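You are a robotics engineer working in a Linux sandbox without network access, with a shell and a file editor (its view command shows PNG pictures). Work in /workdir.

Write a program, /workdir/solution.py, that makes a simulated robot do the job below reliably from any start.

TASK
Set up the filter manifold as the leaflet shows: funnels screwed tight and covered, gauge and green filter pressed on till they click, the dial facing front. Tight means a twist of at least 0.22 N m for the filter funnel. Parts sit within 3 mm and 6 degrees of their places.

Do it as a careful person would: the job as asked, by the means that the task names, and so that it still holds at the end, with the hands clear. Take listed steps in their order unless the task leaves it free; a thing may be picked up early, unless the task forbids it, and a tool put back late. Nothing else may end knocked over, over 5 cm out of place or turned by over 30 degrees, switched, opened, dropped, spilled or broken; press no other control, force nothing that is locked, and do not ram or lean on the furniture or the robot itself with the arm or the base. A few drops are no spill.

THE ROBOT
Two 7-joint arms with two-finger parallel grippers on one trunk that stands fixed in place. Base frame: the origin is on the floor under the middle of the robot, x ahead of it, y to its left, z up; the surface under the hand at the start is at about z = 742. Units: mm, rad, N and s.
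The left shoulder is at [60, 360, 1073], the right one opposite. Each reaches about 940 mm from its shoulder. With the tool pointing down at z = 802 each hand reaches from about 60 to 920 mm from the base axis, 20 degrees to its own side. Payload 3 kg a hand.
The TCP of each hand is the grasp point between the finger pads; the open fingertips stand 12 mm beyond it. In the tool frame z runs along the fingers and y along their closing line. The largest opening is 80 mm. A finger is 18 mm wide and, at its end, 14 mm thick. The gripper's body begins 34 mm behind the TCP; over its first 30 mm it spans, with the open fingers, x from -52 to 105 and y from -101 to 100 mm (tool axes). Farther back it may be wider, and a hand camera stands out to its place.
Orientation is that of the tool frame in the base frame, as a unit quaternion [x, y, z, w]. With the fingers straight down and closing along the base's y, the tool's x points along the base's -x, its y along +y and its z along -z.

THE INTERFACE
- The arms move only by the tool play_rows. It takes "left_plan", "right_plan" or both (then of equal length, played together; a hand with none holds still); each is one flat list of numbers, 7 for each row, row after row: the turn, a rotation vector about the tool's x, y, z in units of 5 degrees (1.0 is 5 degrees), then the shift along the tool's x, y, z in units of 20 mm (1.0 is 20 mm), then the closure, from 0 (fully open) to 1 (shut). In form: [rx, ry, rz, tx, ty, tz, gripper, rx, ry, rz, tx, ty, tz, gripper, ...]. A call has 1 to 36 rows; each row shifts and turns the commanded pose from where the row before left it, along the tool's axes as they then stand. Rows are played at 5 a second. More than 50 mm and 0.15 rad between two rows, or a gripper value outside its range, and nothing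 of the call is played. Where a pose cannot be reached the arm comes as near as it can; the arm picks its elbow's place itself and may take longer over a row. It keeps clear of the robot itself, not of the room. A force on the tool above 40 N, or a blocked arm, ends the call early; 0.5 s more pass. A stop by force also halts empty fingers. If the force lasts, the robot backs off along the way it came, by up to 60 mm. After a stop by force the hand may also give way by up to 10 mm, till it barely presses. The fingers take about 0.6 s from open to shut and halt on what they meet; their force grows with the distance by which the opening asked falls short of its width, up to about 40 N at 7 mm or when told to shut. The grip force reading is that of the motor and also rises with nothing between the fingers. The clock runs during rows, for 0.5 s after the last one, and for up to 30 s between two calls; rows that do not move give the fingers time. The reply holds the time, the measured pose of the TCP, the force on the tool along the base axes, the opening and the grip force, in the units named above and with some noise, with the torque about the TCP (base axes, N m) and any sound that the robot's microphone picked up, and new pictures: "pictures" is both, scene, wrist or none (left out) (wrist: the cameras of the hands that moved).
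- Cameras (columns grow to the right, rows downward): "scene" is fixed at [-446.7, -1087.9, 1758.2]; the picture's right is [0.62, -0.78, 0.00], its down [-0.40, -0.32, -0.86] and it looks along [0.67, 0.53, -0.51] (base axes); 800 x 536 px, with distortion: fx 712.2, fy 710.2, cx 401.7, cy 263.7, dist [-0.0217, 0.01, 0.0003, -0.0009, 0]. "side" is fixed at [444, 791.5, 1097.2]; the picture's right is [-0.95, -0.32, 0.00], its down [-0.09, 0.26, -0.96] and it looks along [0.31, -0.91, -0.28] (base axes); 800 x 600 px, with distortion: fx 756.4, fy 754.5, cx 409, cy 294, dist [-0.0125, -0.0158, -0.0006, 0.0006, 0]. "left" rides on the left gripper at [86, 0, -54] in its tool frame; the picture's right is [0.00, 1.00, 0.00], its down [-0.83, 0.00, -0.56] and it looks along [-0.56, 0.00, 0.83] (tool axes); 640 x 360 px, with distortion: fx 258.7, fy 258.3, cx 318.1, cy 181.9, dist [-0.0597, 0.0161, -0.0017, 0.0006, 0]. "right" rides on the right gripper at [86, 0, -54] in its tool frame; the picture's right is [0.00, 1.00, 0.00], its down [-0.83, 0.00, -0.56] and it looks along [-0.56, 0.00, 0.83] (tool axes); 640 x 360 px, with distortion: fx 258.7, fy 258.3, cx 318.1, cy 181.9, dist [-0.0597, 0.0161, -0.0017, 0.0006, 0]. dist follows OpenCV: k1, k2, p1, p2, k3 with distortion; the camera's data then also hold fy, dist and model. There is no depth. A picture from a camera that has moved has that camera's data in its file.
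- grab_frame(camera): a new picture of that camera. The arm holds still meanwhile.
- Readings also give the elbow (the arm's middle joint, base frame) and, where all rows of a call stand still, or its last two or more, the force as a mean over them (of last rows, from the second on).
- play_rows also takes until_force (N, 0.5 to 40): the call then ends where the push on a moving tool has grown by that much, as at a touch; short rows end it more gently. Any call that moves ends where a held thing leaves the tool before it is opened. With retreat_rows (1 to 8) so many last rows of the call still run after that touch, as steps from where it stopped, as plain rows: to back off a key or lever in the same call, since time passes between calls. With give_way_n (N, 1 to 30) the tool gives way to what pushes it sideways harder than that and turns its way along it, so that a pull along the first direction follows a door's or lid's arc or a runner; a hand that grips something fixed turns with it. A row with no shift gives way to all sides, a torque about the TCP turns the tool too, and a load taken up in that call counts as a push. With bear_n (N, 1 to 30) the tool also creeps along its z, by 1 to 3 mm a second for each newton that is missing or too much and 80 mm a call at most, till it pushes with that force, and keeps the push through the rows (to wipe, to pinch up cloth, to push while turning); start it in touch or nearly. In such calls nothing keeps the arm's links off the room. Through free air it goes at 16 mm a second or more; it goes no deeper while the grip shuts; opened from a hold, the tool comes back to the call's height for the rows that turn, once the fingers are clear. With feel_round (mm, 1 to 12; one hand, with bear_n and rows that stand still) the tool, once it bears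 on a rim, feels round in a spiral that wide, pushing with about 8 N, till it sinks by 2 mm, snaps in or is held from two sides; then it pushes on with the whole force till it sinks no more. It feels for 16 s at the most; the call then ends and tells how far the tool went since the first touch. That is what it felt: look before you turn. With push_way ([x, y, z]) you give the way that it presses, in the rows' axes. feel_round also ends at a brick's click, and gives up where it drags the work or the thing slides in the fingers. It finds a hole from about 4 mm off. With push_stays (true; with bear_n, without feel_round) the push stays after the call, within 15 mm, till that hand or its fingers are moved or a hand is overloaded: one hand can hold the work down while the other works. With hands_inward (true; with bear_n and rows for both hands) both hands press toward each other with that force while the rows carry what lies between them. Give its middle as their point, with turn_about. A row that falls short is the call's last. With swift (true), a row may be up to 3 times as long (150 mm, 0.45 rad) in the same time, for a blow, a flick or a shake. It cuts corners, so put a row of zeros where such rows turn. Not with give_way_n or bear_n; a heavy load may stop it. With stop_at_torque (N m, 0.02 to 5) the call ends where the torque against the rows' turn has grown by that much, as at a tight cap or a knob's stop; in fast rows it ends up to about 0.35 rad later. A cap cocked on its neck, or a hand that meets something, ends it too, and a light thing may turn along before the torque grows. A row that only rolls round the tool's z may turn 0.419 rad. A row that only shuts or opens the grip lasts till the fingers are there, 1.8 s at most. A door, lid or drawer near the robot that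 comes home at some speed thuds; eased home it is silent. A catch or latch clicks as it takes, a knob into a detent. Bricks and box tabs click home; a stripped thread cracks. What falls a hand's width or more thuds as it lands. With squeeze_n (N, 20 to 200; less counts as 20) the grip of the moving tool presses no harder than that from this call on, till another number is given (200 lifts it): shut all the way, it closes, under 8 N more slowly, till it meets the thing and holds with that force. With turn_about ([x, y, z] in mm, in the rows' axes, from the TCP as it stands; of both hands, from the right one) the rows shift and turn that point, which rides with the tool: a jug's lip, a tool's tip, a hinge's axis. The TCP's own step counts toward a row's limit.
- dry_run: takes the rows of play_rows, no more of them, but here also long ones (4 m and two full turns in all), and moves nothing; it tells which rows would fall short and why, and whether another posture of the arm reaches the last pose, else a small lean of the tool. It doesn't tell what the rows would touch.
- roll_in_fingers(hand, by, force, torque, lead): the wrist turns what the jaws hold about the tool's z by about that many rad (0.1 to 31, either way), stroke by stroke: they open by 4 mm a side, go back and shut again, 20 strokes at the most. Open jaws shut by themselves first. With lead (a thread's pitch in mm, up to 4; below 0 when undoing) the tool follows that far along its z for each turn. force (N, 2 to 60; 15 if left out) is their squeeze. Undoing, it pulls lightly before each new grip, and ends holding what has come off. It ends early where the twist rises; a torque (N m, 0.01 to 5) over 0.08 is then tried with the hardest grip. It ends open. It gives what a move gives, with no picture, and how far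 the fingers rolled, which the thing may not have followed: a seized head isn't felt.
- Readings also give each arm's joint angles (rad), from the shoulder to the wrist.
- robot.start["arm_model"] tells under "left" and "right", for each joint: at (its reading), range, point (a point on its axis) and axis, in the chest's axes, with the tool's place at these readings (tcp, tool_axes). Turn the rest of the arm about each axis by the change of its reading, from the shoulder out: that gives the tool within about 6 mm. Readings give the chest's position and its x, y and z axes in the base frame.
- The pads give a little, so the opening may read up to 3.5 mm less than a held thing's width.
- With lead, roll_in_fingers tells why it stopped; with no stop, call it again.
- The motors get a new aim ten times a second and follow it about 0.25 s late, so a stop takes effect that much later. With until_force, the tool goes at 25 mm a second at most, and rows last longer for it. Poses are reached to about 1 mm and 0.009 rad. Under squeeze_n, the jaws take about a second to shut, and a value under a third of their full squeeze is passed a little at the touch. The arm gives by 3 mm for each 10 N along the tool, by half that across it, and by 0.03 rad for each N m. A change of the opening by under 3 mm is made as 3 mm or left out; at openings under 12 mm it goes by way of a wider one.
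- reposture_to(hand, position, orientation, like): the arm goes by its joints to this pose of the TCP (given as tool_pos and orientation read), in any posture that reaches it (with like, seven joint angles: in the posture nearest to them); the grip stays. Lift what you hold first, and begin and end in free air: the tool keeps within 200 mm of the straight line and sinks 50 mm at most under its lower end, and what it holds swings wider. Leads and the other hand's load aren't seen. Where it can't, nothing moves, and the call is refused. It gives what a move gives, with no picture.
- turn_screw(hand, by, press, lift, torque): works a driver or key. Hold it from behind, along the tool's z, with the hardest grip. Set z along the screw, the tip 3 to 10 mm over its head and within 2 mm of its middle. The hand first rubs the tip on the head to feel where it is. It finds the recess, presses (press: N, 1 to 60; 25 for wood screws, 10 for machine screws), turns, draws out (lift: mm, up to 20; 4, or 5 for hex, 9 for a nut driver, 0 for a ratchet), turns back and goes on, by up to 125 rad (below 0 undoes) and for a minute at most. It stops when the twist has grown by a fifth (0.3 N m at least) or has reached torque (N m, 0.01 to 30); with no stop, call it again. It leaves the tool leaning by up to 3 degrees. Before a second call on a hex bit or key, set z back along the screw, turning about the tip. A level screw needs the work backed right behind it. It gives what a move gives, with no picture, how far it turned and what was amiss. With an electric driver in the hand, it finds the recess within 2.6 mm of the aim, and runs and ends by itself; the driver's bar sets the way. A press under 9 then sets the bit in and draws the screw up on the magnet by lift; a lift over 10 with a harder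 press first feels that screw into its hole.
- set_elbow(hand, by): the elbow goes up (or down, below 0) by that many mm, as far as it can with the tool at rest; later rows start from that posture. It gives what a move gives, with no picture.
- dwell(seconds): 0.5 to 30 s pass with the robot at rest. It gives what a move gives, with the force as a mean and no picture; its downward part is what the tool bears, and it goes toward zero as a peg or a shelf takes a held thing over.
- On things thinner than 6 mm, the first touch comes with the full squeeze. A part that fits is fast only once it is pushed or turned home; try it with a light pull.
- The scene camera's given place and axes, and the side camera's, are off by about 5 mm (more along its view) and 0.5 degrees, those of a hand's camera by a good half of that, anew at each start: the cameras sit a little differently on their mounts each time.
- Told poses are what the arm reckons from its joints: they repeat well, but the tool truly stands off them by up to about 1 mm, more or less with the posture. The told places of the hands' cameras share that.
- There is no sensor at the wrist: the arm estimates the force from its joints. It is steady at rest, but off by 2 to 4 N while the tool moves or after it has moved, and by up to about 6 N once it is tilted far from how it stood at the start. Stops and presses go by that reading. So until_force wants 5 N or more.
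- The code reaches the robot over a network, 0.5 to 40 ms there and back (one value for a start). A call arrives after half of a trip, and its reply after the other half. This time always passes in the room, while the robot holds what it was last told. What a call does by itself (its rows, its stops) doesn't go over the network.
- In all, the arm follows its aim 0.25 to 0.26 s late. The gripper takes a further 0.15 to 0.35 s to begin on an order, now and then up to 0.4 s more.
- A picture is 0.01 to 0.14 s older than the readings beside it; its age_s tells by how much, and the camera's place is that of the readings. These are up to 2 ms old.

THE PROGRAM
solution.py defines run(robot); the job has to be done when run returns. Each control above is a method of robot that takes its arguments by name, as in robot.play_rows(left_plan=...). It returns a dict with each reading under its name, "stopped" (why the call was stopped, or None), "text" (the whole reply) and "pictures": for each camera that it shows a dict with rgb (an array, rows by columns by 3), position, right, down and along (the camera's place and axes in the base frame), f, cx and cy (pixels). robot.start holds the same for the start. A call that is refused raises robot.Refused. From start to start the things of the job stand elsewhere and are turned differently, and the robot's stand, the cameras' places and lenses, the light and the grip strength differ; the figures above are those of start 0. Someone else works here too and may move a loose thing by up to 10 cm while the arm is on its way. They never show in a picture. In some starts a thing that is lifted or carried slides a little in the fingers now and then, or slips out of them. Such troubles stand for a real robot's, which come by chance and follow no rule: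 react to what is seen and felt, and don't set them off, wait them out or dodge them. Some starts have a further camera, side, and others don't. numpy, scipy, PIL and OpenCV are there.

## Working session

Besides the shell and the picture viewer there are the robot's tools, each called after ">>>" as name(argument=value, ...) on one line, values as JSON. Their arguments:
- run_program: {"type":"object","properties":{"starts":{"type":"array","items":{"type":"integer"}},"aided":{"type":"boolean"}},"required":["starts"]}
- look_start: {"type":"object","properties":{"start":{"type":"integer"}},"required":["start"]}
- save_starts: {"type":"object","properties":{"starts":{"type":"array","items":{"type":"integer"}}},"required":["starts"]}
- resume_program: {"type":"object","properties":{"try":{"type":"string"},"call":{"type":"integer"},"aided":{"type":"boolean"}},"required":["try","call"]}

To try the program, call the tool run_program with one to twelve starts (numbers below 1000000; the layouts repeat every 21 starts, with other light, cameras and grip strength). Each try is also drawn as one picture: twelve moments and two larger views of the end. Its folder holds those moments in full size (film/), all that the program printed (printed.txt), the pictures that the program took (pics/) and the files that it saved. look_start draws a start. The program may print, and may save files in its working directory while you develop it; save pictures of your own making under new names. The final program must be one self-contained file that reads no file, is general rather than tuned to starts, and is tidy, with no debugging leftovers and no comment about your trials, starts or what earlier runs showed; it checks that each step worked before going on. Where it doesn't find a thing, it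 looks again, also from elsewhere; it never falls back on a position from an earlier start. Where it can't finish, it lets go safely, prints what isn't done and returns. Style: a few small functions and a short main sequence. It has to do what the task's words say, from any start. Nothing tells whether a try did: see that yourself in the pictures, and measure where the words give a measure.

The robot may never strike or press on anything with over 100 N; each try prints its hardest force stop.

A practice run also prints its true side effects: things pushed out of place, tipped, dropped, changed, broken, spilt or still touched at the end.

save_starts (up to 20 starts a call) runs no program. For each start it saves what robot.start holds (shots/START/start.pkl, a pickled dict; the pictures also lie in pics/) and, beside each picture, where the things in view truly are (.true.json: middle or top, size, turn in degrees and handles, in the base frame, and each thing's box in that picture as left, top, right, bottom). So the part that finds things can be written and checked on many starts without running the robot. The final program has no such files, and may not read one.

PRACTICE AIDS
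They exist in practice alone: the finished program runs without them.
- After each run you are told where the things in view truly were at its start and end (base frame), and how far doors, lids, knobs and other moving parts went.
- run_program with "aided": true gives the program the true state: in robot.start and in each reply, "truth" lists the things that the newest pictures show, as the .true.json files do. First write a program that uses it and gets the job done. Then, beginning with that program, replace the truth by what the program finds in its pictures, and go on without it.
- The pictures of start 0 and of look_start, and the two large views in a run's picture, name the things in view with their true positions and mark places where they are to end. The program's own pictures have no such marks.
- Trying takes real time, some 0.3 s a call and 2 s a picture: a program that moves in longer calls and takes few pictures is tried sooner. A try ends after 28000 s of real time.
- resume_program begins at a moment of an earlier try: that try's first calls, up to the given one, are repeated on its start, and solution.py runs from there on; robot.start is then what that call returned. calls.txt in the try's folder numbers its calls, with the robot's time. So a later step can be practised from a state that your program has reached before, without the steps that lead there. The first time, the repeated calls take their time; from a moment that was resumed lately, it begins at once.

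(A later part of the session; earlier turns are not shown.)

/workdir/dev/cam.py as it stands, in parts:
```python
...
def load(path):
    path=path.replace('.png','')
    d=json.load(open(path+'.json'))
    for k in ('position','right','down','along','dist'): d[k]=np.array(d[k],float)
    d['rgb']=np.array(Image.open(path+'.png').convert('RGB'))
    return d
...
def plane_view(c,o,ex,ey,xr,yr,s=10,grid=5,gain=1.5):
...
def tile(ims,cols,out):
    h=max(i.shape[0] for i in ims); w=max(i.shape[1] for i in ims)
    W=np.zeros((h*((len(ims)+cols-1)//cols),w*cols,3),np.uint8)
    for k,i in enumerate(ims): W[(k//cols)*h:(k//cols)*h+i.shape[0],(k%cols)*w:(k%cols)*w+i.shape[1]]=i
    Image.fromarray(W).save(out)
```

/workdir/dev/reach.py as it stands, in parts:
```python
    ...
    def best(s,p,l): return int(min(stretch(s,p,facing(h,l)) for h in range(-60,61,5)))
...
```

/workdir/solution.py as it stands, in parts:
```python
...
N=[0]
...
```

View /tmp/m.png

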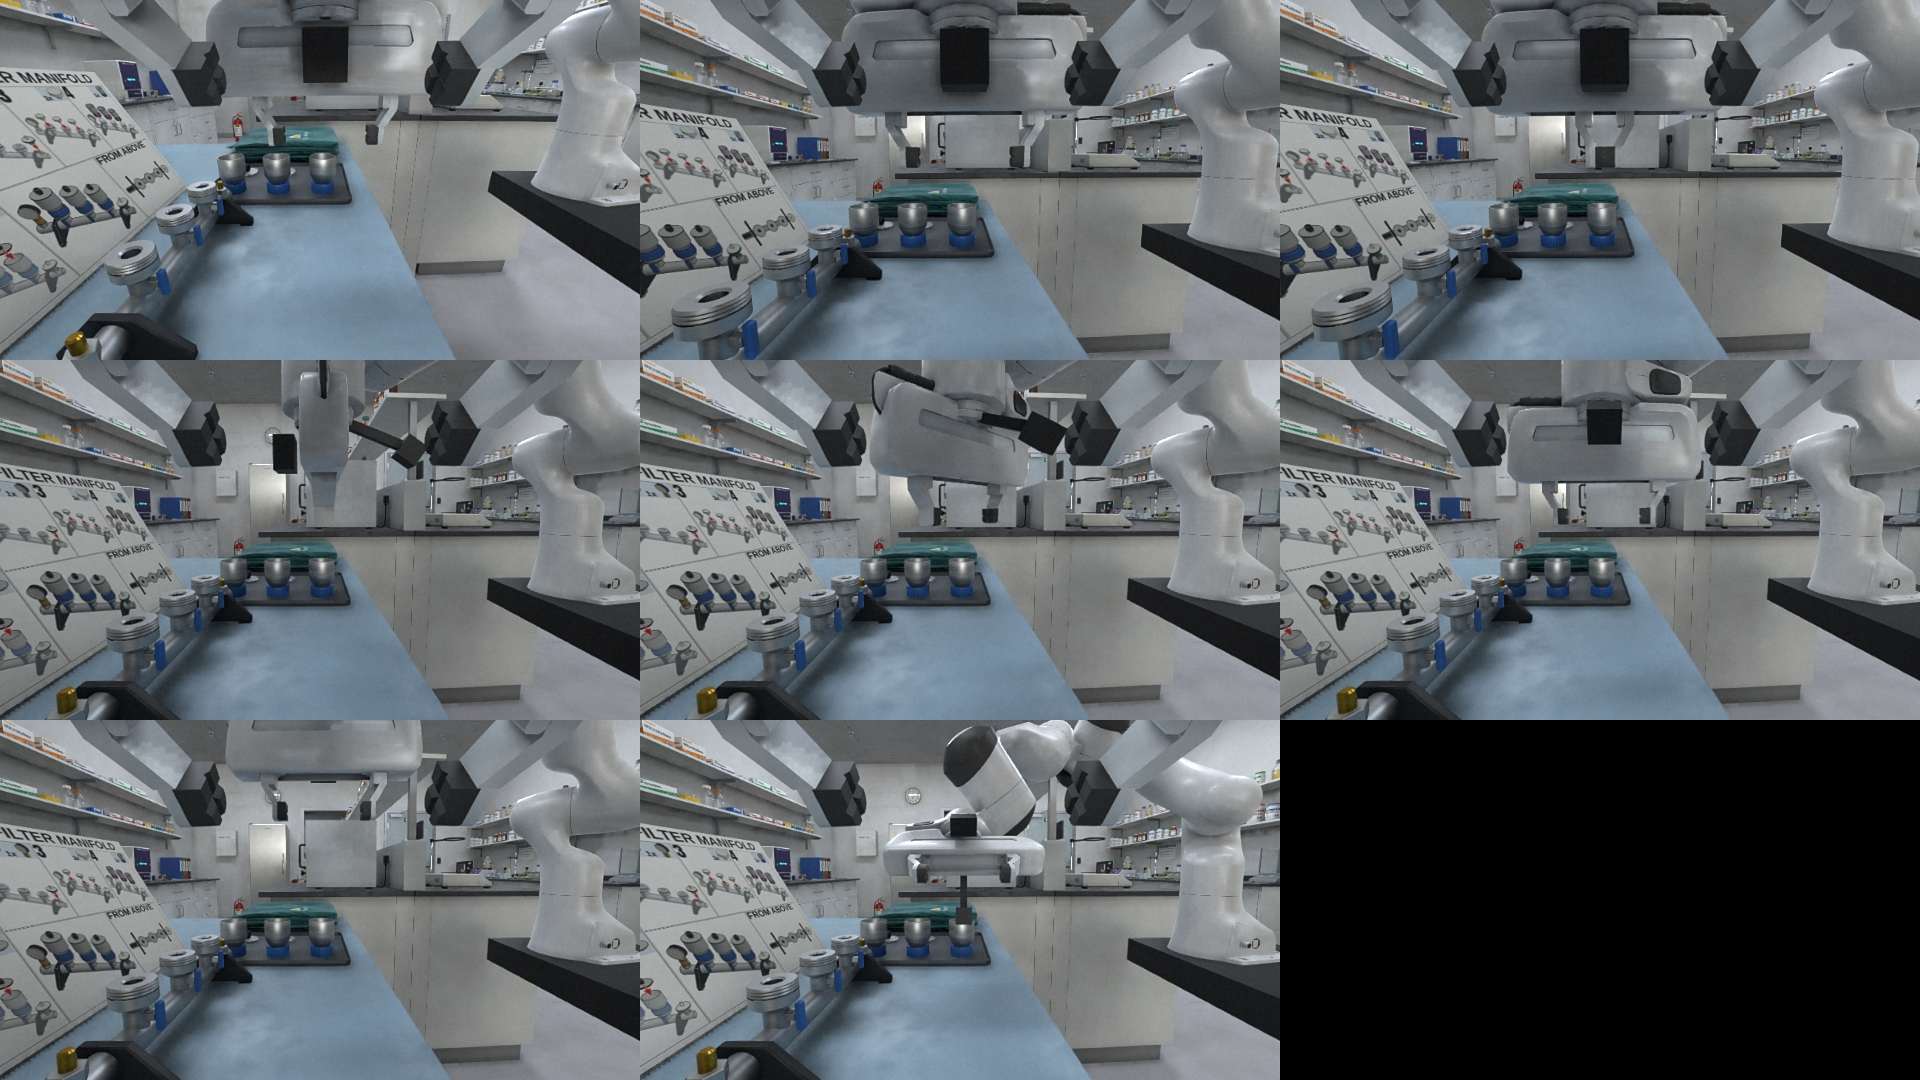

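```bash
cd /workdir && cat > /tmp/a.py <<'E'
import sys; sys.path.insert(0,'dev')
from cam import *
P='runs/011_start8/pics/'
a=plane_view(load(P+'005_left'),[639.9,-59.4,929.7],[1,0,0],[0,0,1],(-110,110),(-25,120),s=5)
b=plane_view(load(P+'007_left'),[639.9,-59.4,929.7],[1,0,0],[0,0,1],(-55,55),(-25,50),s=10)
c=plane_view(load(P+'013_left'),[639.9,-59.4,929.7],[-1,0,0],[0,0,1],(-100,120),(-25,120),s=5)
d=plane_view(load(P+'018_left'),[639.9,-59.4,929.7],[-1,0,0],[0,0,1],(-110,110),(-25,120),s=5)
tile([a,b,c,d],2,'/tmp/m.png')
E
python3 /tmp/a.py
```

```text
(no output)
```

View /tmp/m.png

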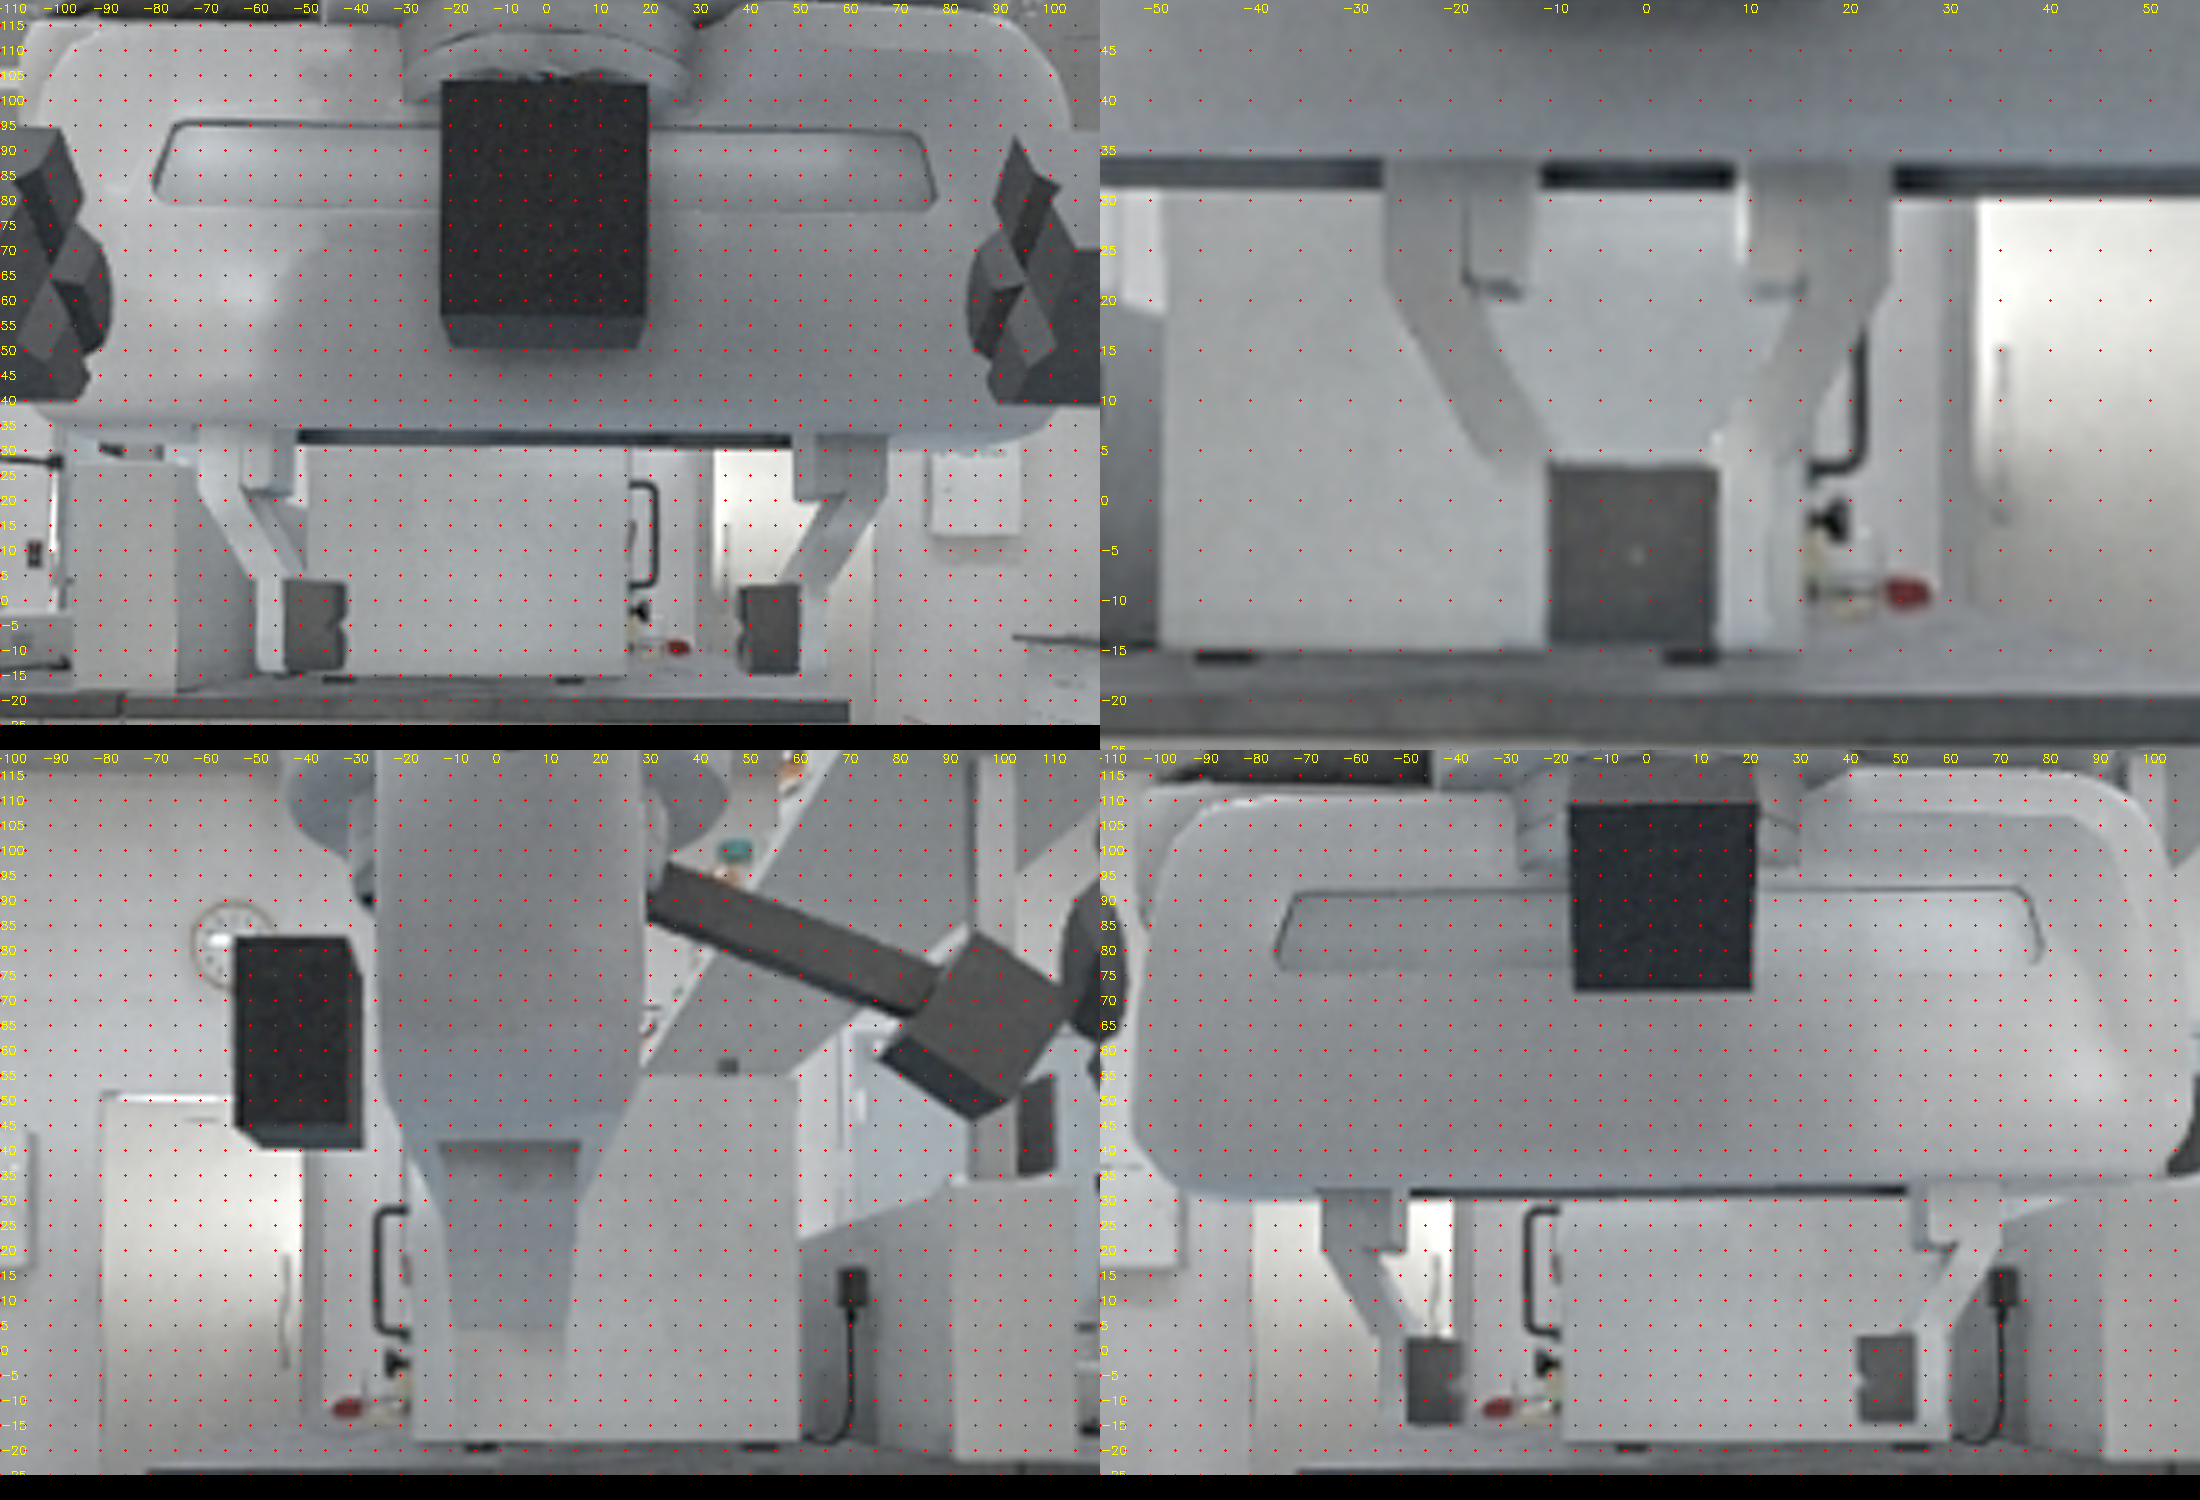

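```bash
cd /workdir && cat > dev/aided1.py <<'E'
import numpy as np, json
from scipy.spatial.transform import Rotation as Rot
UP=np.array([0,0,1.])
def facing(heading,lean):
    return Rot.from_euler('ZY',[heading,180-lean],degrees=True)
def yawed(a): return Rot.from_euler('z',a,degrees=True)
class Trouble(Exception): pass
LOG=[]; N=[0]
class Hand:
    def __init__(s,robot,name,cell):
        s.robot,s.name,s.reply,s.cell=robot,name,robot.start,cell
        s.side=1 if name=='left' else -1
        s.shoulder=np.array([60,360*s.side,1073.]); s.closure=0.
        s.aim,s.aim_rot=s.pos,s.rot
    def read(s,k): return s.reply[f'{s.name}_{k}']
    pos=property(lambda s:np.array(s.read('tool_pos')))
    rot=property(lambda s:Rot.from_quat(s.read('orientation')))
    def play(s,rows,tag='',**k):
        s.reply=l=s.robot.play_rows(**{s.name+'_plan':[float(x) for x in np.ravel(rows)]},**k); N[0]+=1
        for r in rows:
            s.aim=s.aim+s.aim_rot.apply(np.array(r[3:6])*20); s.aim_rot=s.aim_rot*Rot.from_rotvec(np.array(r[:3])*5,degrees=True)
        extra=[x[:150] for x in l['text'].split('\n') if not x.startswith(('left_','right_','chest','clock','truth')) and 'joints allow' not in x]
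        print(N[0],tag,s.name[0],'t',l['clock'],s.pos,'d',(s.pos-s.aim).round(1),(s.rot*s.aim_rot.inv()).as_rotvec(degrees=True).round(1),'F',l.get(s.name+'_mean force',s.read('ft_force')),'T',s.read('wrist_torque'),'o',s.read('opening'),s.read('grip_force'),extra or '')
        if l.get('pictures'):
            LOG.append(dict(n=N[0],tag=tag,hand=s.name,pos=list(s.pos),quat=list(s.rot.as_quat()),opening=s.read('opening'),truth=l.get('truth',[]),cam=list(map(float,l['pictures'][s.name]['position']))))
            json.dump(LOG,open('log.json','w'))
            s.cell.truth=l.get('truth',[])
        if l['stopped'] or 'out of reach' in l['text']: s.aim,s.aim_rot=s.pos,s.rot
        return l
    def rows(s,path,step=35,turn=8):
        out=[];p0,R0=s.aim,s.aim_rot
        for p,R in path:
            R=R0 if R is None else R
            d=np.array(p,float)-p0; w=(R0.inv()*R).as_rotvec(degrees=True)
            n=int(max(1,np.ceil(np.linalg.norm(d)/step),np.ceil(np.linalg.norm(w)/turn)))
            for i in range(n):
                out.append([*(w/n/5),*((R0*Rot.from_rotvec(w*i/n,degrees=True)).inv().apply(d/n)/20),s.closure])
            p0,R0=np.array(p,float),R
        return out
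    def follow(s,path,step=35,turn=8,still=1,**k):
        rows=s.rows(path,step,turn)+[[0]*6+[s.closure]]*still
        while len(rows)>36:
            if s.play(rows[:36],**{a:b for a,b in k.items() if a!='pictures'})['stopped']: return s.reply
            rows=rows[36:]
        return s.play(rows,**k)
    def go(s,p,R=None,**k): return s.follow([(p,R)],**k)
    def jaws(s,opening,**k):
        s.closure=float(np.clip(1-opening/80,0,1)); return s.play([[0]*6+[s.closure]]*2,**{'tag':'jaws',**k})
    def stretch(s,p,R):
        z=R.apply(UP); v=p-207*z-s.shoulder; e=v-z*(v@z); return np.linalg.norm(v-88*e/np.linalg.norm(e))
def box(x,y,z,n=(3,3,2)): return np.array(np.meshgrid(*[np.linspace(*r,k) for r,k in zip((x,y,z),n)])).reshape(3,-1).T
def hull(opening):
    h=opening/2
    f=np.r_[box((-9,9),(h,h+14),(12,12)),box((-10,10),(h+19,h+19),(-5,-5)),box((-11,11),(h+25,h+25),(-23,-34))]
    return np.r_[f,f*[1,-1,1],box((-22,22),(-101,101),(-34,-70),(3,15,2)),box((-52,-29),(-18,18),(-43,-80)),box((96,96),(-13,13),(-46,-46)),box((110,110),(-13,13),(-66,-66)),box((75,75),(-13,13),(-60,-60))]
KINDS={'gauge':dict(name='vacuum gauge',grip=45,width=44,radius=23,height=67,lean=15),
 'filter':dict(name='pump guard filter',grip=26,width=50,radius=25,height=48,lean=10),
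 'support':dict(name='membrane support',grip=27,width=40,radius=20,height=26,lean=10),
 'funnel':dict(name='filter funnel',grip=72,width=58,radius=29,height=80,lean=25),
 'cover':dict(name='funnel cover',grip=26,width=16,radius=30,height=29,lean=10)}
class Part:
    def __init__(s,kind,pos,yaw): s.kind=kind; s.__dict__.update(KINDS[kind]); s.pos=pos; s.yaw=yaw; s.seat=None
def foot(t,h): return np.array([*t['centre'][:2],(t['centre'][2]-h/2+t['foot_top_z'][0]+t['foot_top_z'][1]-h)/3])
class Cell:
    def __init__(s,robot):
        s.left,s.right=Hand(robot,'left',s),Hand(robot,'right',s); s.parts=[]; s.table=742
    def other(s,h): return s.left if h is s.right else s.right
    def at(s,y,z,x=0): return s.M+yawed(s.yaw).apply([x,y,z])
    def park(s,h):
        p=np.array([520,430*h.side,s.table+300])
        if np.linalg.norm(h.aim-p)>5: h.follow([([*h.aim[:2],max(h.aim[2],s.table+240)],None),(p,facing(0,0))],step=48,tag='park')
    def see_manifold(s):
        for t in s.truth:
            if t['name']=='filter manifold':
                M=np.array([*t['centre'][:2],t['foot_top_z'][0]])
                if hasattr(s,'M') and (np.linalg.norm(M-s.M)>1.5 or t['yaw']+90!=s.yaw): print('## manifold moved',M-s.M,t['yaw']+90-s.yaw)
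                s.M,s.yaw,s.table=M,t['yaw']+90,M[2]
        for p in s.parts:
            if p.seat: p.pos=s.at(*p.seat)
    def survey(s):
        for h,y in ((s.left,230),(s.right,-430),(s.right,-110)):
            s.park(s.other(h))
            h.go([680,y,s.table+280],facing(0,-10),step=48,pictures='wrist',tag='survey')
            for t in s.truth:
                for k,d in KINDS.items():
                    if t['name']==d['name'] and all(np.linalg.norm(p.pos[:2]-t['centre'][:2])>10 for p in s.parts): s.parts.append(Part(k,foot(t,d['height']),t['yaw']+90))
            s.see_manifold()
        print('## found',len(s.parts),s.M,s.yaw)
    def posts(s,but):
        c=[(*p.pos[:2],p.radius,p.pos[2]+p.height) for p in s.parts if p is not but]
        c+=[(*s.at(y,0)[:2],22,s.table+90) for y in (-81.5,0,81.5)]
        c+=[(*s.at(y,0)[:2],16,s.table+56) for y in range(-160,161,20)]
        c+=[(*s.at(y,0,x)[:2],10,s.table+56) for y in (-120,120) for x in (-50,-35,-20,20,35,50)]
        c+=[(*s.at(y,0,-30)[:2],12,s.table+70) for y in (-81.5,0,81.5)]
        return np.array(c)
    def clearance(s,p,R,opening,but):
        q=p+R.apply(hull(opening)); c=s.posts(but)
        d=np.linalg.norm(q[:,None,:2]-c[:,:2],axis=2)-c[:,2]; e=q[:,None,2]-c[:,3]
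        far=np.linalg.norm(q[:,:2]-p[:2],axis=1)>70
        return min(np.maximum(d,e).min(),q[far,2].min()-s.table-21)
    def stance(s,h,part,p,lean,fixed=None):
        radial=np.degrees(np.arctan2(*(p-h.shoulder)[1::-1])); best=None
        for hd in ([fixed] if fixed is not None else np.arange(-60,61,5)):
            R=facing(hd,lean); c=s.clearance(p,R,part.width+14,part); st=h.stretch(p,R)
            cost=3*max(0,8-c)+.5*max(0,st-680)+20*max(0,st-705)+.02*abs(hd-radial/2)
            if best is None or cost<best[0]: best=(cost,hd,c,st)
        return best
    def plan(s,h,part,goal,yaw):
        g=part.kind=='gauge'; best=None
        for lean in range(part.lean,36,5):
            a=s.stance(h,part,part.pos+UP*part.grip,lean,part.yaw if g else None); b=s.stance(h,part,goal+UP*part.grip,lean,yaw if g else None)
            cost=a[0]+b[0]+.4*(lean-part.lean)
            if best is None or cost<best[0]: best=(cost,lean,a,b)
        return best
    def travel(s,h,p,R,hang,**k):
        z=max(s.posts(k.pop('but',None))[:,3].max()+hang+20,p[2],h.aim[2])
        return h.follow([([*h.aim[:2],z],None),([*p[:2],z],R),(p,R)],**k)
    def see(s,part,near,maxd=1e9):
        c=[t for t in s.truth if t['name']==part.name and all(np.linalg.norm(q.pos[:2]-t['centre'][:2])>12 or abs(q.pos[2]-t['foot_top_z'][0])>12 for q in s.parts if q is not part and q.kind==part.kind)]
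        if not c: return None
        t=min(c,key=lambda t:np.linalg.norm(foot(t,part.height)-near))
        return t if np.linalg.norm(foot(t,part.height)-near)<maxd else None
    def pick(s,h,part,goal,yaw):
        s.park(s.other(h))
        for _ in range(4):
            cost,lean,a,b=s.plan(h,part,goal,yaw); R=facing(a[1],lean)
            print('## plan',part.kind,h.name,round(cost,1),lean,np.round(a,1),np.round(b,1))
            h.closure=1-min(80,part.width+24)/80
            s.travel(h,part.pos+UP*(part.height+65),R,25,pictures='wrist',tag='over '+part.kind); s.see_manifold()
            t=s.see(part,part.pos)
            if t is None:
                h.go(h.aim+[-60,0,120],facing(0,0),pictures='both',tag='search'); t=s.see(part,part.pos)
                if t is None: raise Trouble('not found')
            if t['tilt']>20: raise Trouble('toppled %s'%t)
            d=foot(t,part.height)-part.pos; part.pos=part.pos+d; part.yaw=t['yaw']+90
            if np.linalg.norm(d)<4: break
            print('## MOVED',part.kind,d,t)
        p=part.pos+UP*part.grip
        h.go(p+UP*25,pictures='wrist',tag='near '+part.kind,step=20)
        t=s.see(part,part.pos,4)
        if t is None: print('## LATE MOVE'); h.go(p+UP*80); return s.pick(h,part,goal,yaw)
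        h.go(p+(h.aim-h.pos),step=10,pictures='wrist',tag='at '+part.kind)
        h.jaws(0,pictures='wrist',tag='grip '+part.kind)
        if abs(h.read('opening')-part.width)>5: raise Trouble('grip')
        s.inhand(h,part)
        h.go(h.aim+UP*22,step=6,still=0,pictures='wrist',tag='lift '+part.kind); s.inhand(h,part)
        return facing(b[1],lean),lean,b[1]
    def inhand(s,h,part):
        if not h.reply.get('pictures'): h.play([[0]*6+[h.closure]]*8,pictures='both',tag='relook')
        t=s.see(part,h.pos-UP*part.grip)
        if h.read('opening')<part.width-6:
            h.go([h.aim[0]-80,h.aim[1],s.table+260],facing(0,0),pictures='both',tag='lost',still=10)
            raise Trouble('LOST %s'%s.see(part,h.pos-UP*260))
        off=foot(t,part.height)-h.pos
        print('## inhand',part.kind,h.rot.inv().apply(np.array(t['centre'])-h.pos).round(1),t['tilt'],t['yaw'])
        return off
    def bring(s,h,part,where,R,gap):
        s.travel(h,where()+UP*(part.grip+gap+35),R,max(part.grip,25),but=part,step=30,pictures='wrist',tag='above '+part.kind); off=s.inhand(h,part); s.see_manifold()
        if np.linalg.norm((where()-h.pos)[:2])>8: return s.bring(h,part,where,R,gap)
        for g in (gap+12,gap+4):
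            h.go(where()+UP*g-off+(h.aim-h.pos),step=6,pictures='wrist',tag='hover '+part.kind); off=s.inhand(h,part); s.see_manifold()
        h.go(where()-UP*4-off+(h.aim-h.pos),step=1.5,until_force=6,pictures='wrist',tag='touch '+part.kind)
        off=s.inhand(h,part); print('## touch',part.kind,(h.pos+off-where()).round(1))
    def release(s,h,part,where):
        h.jaws(part.width+12,pictures='wrist',tag='open '+part.kind); part.pos=where()
        h.go(h.aim+UP*(part.height-part.grip+55),step=20,pictures='wrist',tag='done '+part.kind); s.see_manifold()
        t=s.see(part,where()); print('## placed',part.kind,(foot(t,part.height)-where()).round(1),t['tilt'],t['yaw']+90-s.yaw)
    def mount(s,kind,y,z,gap):
        part=min((p for p in s.parts if p.kind==kind and not p.seat),key=lambda p:p.pos[0]); where=lambda:s.at(y,z)
        cost,h=min(((s.plan(h,part,where(),s.yaw)[0],h) for h in (s.left,s.right)),key=lambda c:c[0])
        if cost>14:
            h=s.left if part.pos[1]>0 else s.right
            spot=np.array([s.M[0]-185,np.clip(s.M[1]+30,-130,0),s.table])
            R,_,_=s.pick(h,part,spot,0); s.bring(h,part,lambda:spot,R,2); s.release(h,part,lambda:spot); h=s.other(h)
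        R,lean,hd=s.pick(h,part,where(),s.yaw)
        if kind=='funnel':
            ok=[a for a in range(-40,86,5) if h.stretch(where()+UP*part.grip,facing(a,lean))<700 and s.clearance(where()+UP*(part.grip-6),facing(a,lean),66,part)>2]
            runs=np.split(ok,np.where(np.diff(ok)>5)[0]+1); run_=max(runs,key=len); hi=run_[-1]; lo=max(run_[0],hi-90); R=facing(hi,lean); print('## range',runs)
        s.bring(h,part,where,R,gap)
        if kind in('gauge','filter'):
            for i in range(8):
                if 'snap' in h.reply['text']: break
                h.go(h.aim-UP*2.5,step=1.3,still=2,tag='press')
                if h.read('ft_force')[2]>33: break
            print('## snap' if 'snap' in h.reply['text'] else '## NO SNAP',h.read('ft_force'))
            h.go([*h.aim[:2],h.pos[2]-1],step=5)
        if kind=='funnel':
            total=0;stops=0
            for i in range(30):
                p=s.at(y,z+part.grip-.7-min(6,(total+hi-lo)/120))
                r=h.go(p,facing(lo,lean),turn=3 if total+hi-lo<660 else 1.5,stop_at_torque=.55,tag='stroke')
                total+=hi-h.rot.as_euler('ZYX',degrees=True)[0]%360+180
                h.jaws(66,pictures='wrist',tag='screw'); t=s.see(part,where()); s.see_manifold(); print('## screw',round(total),t['yaw'],t['foot_top_z'][0]-s.table,t['tilt'])
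                stops=stops+1 if r['stopped'] else 0
                if stops>=2 or total>900: break
                h.go(s.at(y,z+part.grip-min(6,total/120)),facing(hi,lean),still=0,tag='back'); h.jaws(0)
            z-=6
        s.release(h,part,where); part.seat=(y,z)
def run(robot):
    c=Cell(robot)
    try:
        c.survey()
        c.mount('gauge',152,56,14); c.mount('filter',-152,56,14)
        for kind,z,gap in (('support',74,16),('funnel',86,14),('cover',155,5)):
            for y in (81.5,0,-81.5): c.mount(kind,y,z,gap)
        print('## ALL DONE')
    except Trouble as e: print('## TROUBLE',e)
    c.park(c.left); c.park(c.right)
    c.right.go([680,-110,c.table+280],facing(0,0),pictures='both',tag='final')
E
cp dev/aided1.py solution.py
```

```text
(no output)
```

>>> run_program(starts=[8], aided=true)

```text
start 8: the program ran to its end; ended at 181 s after 89 calls; force stops 0; side effects: none; picture: runs/012_start8/film.png
truly, at the start (base frame, mm): membrane support middle [651.0, 291.0, 758.0], turned -90.0 degrees; funnel cover middle [645.0, -462.0, 758.0], turned -89.0 degrees; membrane support middle [751.0, 292.0, 758.0], turned -90.0 degrees; funnel cover middle [745.0, -461.0, 758.0], turned -89.0 degrees; membrane support middle [851.0, 292.0, 758.0], turned -90.0 degrees; funnel cover middle [845.0, -460.0, 758.0], turned -89.0 degrees; filter funnel middle [644.0, -352.0, 784.0], turned -89.0 degrees; filter funnel middle [744.0, -351.0, 784.0], turned -89.0 degrees; filter funnel middle [844.0, -350.0, 784.0], turned -89.0 degrees; vacuum gauge middle [687.0, 187.0, 777.0], turned -90.0 degrees; pump guard filter middle [817.0, 187.0, 768.0], turned -90.0 degrees; filter manifold middle [824.0, -86.0, 785.0],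 turned -88.0 degrees; funnel tray middle [745.0, -406.0, 747.0], turned -89.0 degrees; green plug middle [592.0, 417.0, 747.0], turned 2.0 degrees; white plug middle [628.0, 418.0, 747.0], turned 2.0 degrees; red plug middle [661.0, 419.0, 747.0], turned 2.0 degrees
truly, at the end (base frame, mm): membrane support middle [821.0, -4.0, 827.0], turned -90.0 degrees; funnel cover middle [645.0, -462.0, 758.0], turned -89.0 degrees; membrane support middle [536.0, -27.0, 753.0], turned -88.0 degrees; funnel cover middle [745.0, -461.0, 758.0], turned -89.0 degrees; membrane support middle [851.0, 292.0, 758.0], turned -90.0 degrees; funnel cover middle [845.0, -460.0, 758.0], turned -89.0 degrees; filter funnel middle [644.0, -352.0, 784.0], turned -89.0 degrees; filter funnel middle [744.0, -351.0, 784.0], turned -89.0 degrees; filter funnel middle [844.0, -350.0, 784.0], turned -89.0 degrees; vacuum gauge middle [819.0, 66.0, 829.0], turned -88.0 degrees; pump guard filter middle [828.0, -238.0, 821.0], turned -58.0 degrees; filter manifold middle [824.0, -86.0, 785.0], turned -88.0 degrees; green plug middle [592.0, 417.0, 747.0], turned 2.0 degrees; white plug middle [628.0, 418.0, 747.0], turned 2.0 degrees; red plug middle [661.0, 419.0, 747.0], turned 2.0 degrees; yellow plug middle [691.0, 420.0, 747.0], turned 2.0 degrees
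support [ 6.8 -0.3 12.6] 0 -90.0
77 touch support r t 151.8 [821.4  -3.1 845.4] d [-0.2  1.1  9.1] [ 0.2 -0.2  0. ] F [-0.4, -0.8, 0.4] T [0.1, -0.14, 0.05] o 38.2 39.9 ["stopped in row 14 (right hand): the force on the tool changed by as much as was asked; the commanded pose now lies on the row's line, as far along as "]
## inhand support [ 6.9 -0.6 12.7] 0 -90.0
## touch support [-0.2  0.5  4. ]
78 open support r t 153.1 [821.4  -3.1 845.3] d [ 0.   0.  -0.1] [0. 0. 0.] F [-0.37, -0.89, 0.17] T [0.09, -0.15, 0.05] o 52.3 0.1 
79 done support r t 154.4 [822.1  -3.7 899.1] d [ 0.7 -0.6 -0.3] [-0.1  0.1 -0. ] F [1.9, -1.5, -2.4] T [0.12, -0.04, -0.07] o 52.3 0.0 
## placed support [-0.2  0.5  0. ] 0 -2.0
80 park r t 158.5 [ 520.6 -429.8 1041.5] d [0.6 0.2 1.5] [ 0.1  0.1 -0.3] F [-1.0, -0.4, 1.3] T [0.08, 0.0, -0.06] o 52.3 0.2 
## plan support left 0.1 10 [  0.   -5.   39.6 582.7] [  0.  -20.   34.6 603.1]
81 over support l t 162.9 [750.2 291.  836. ] d [-0.8 -1.   0. ] [-0.2 -0.1  0.2] F [1.0, 2.0, 3.1] T [-0.2, 0.14, -0.03] o 64.4 0.0 
82 near support l t 164.1 [750.2 291.2 796.8] d [-0.8 -0.8 -0.2] [-0.2 -0.1  0.2] F [0.2, 0.5, 2.9] T [-0.07, 0.13, -0.07] o 64.4 0.0 
83 at support l t 165.4 [750.8 292.2 772.1] d [-1.  -0.6 -0.1] [-0.2 -0.1  0.2] F [-0.7, 0.2, 3.2] T [-0.06, 0.09, 0.03] o 64.4 0.0 
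84 grip support l t 166.8 [750.7 292.2 772. ] d [-1.1 -0.6 -0.2] [-0.2 -0.1  0.2] F [-0.79, 0.35, 3.15] T [-0.08, 0.08, 0.02] o 38.6 39.5 
## inhand support [ 2.1 -0.1 13.8] 0 -90.0
85 lift support l t 168.1 [751.2 292.2 793.5] d [-0.6 -0.6 -0.7] [-0.2  0.   0.2] F [-1.1, 1.1, 0.8] T [-0.25, -0.08, -0.18] o 38.6 39.9 
## inhand support [ 2.5 -0.2 13.3] 0 -90.0
86 above support l t 171.7 [647.6 -25.9 910.1] d [  8.6  30.1 106.1] [0.2 0.1 1.3] F [0.2, 0.8, 1.8] T [-0.13, 0.07, -0.21] o 0.0 30.1 ['heard: thud', 'stopped in row 16 (left hand): the held thing left the tool; the commanded pose is now the measured one']
87 lost l t 175.0 [ 567.3  -25.5 1000.1] d [-0.3  0.4  0.1] [-0.1 -0.2  0.1] F [-0.26, 0.3, 1.97] T [-0.01, -0.04, -0.06] o 0.0 30.0 
## TROUBLE LOST {'name': 'membrane support', 'centre': [536.0, -27.0, 753.0], 'size': [40.0, 40.0, 26.0], 'yaw': -88.0, 'tilt': 49, 'foot_top_z': [726.0, 780.0]}
88 park l t 178.1 [ 518.7  430.8 1039.5] d [-1.3  0.8 -0.5] [-0.1 -0.2  0.1] F [0.1, 0.3, 2.5] T [-0.01, 0.03, 0.04] o 0.0 30.0 
89 final r t 181.2 [ 681.5 -110.3 1020.7] d [ 1.5 -0.3  0.7] [ 0.1  0.1 -0.3] F [-2.1, -0.8, 0.8] T [0.0, -0.16, -0.08] o 52.3 0.1
```

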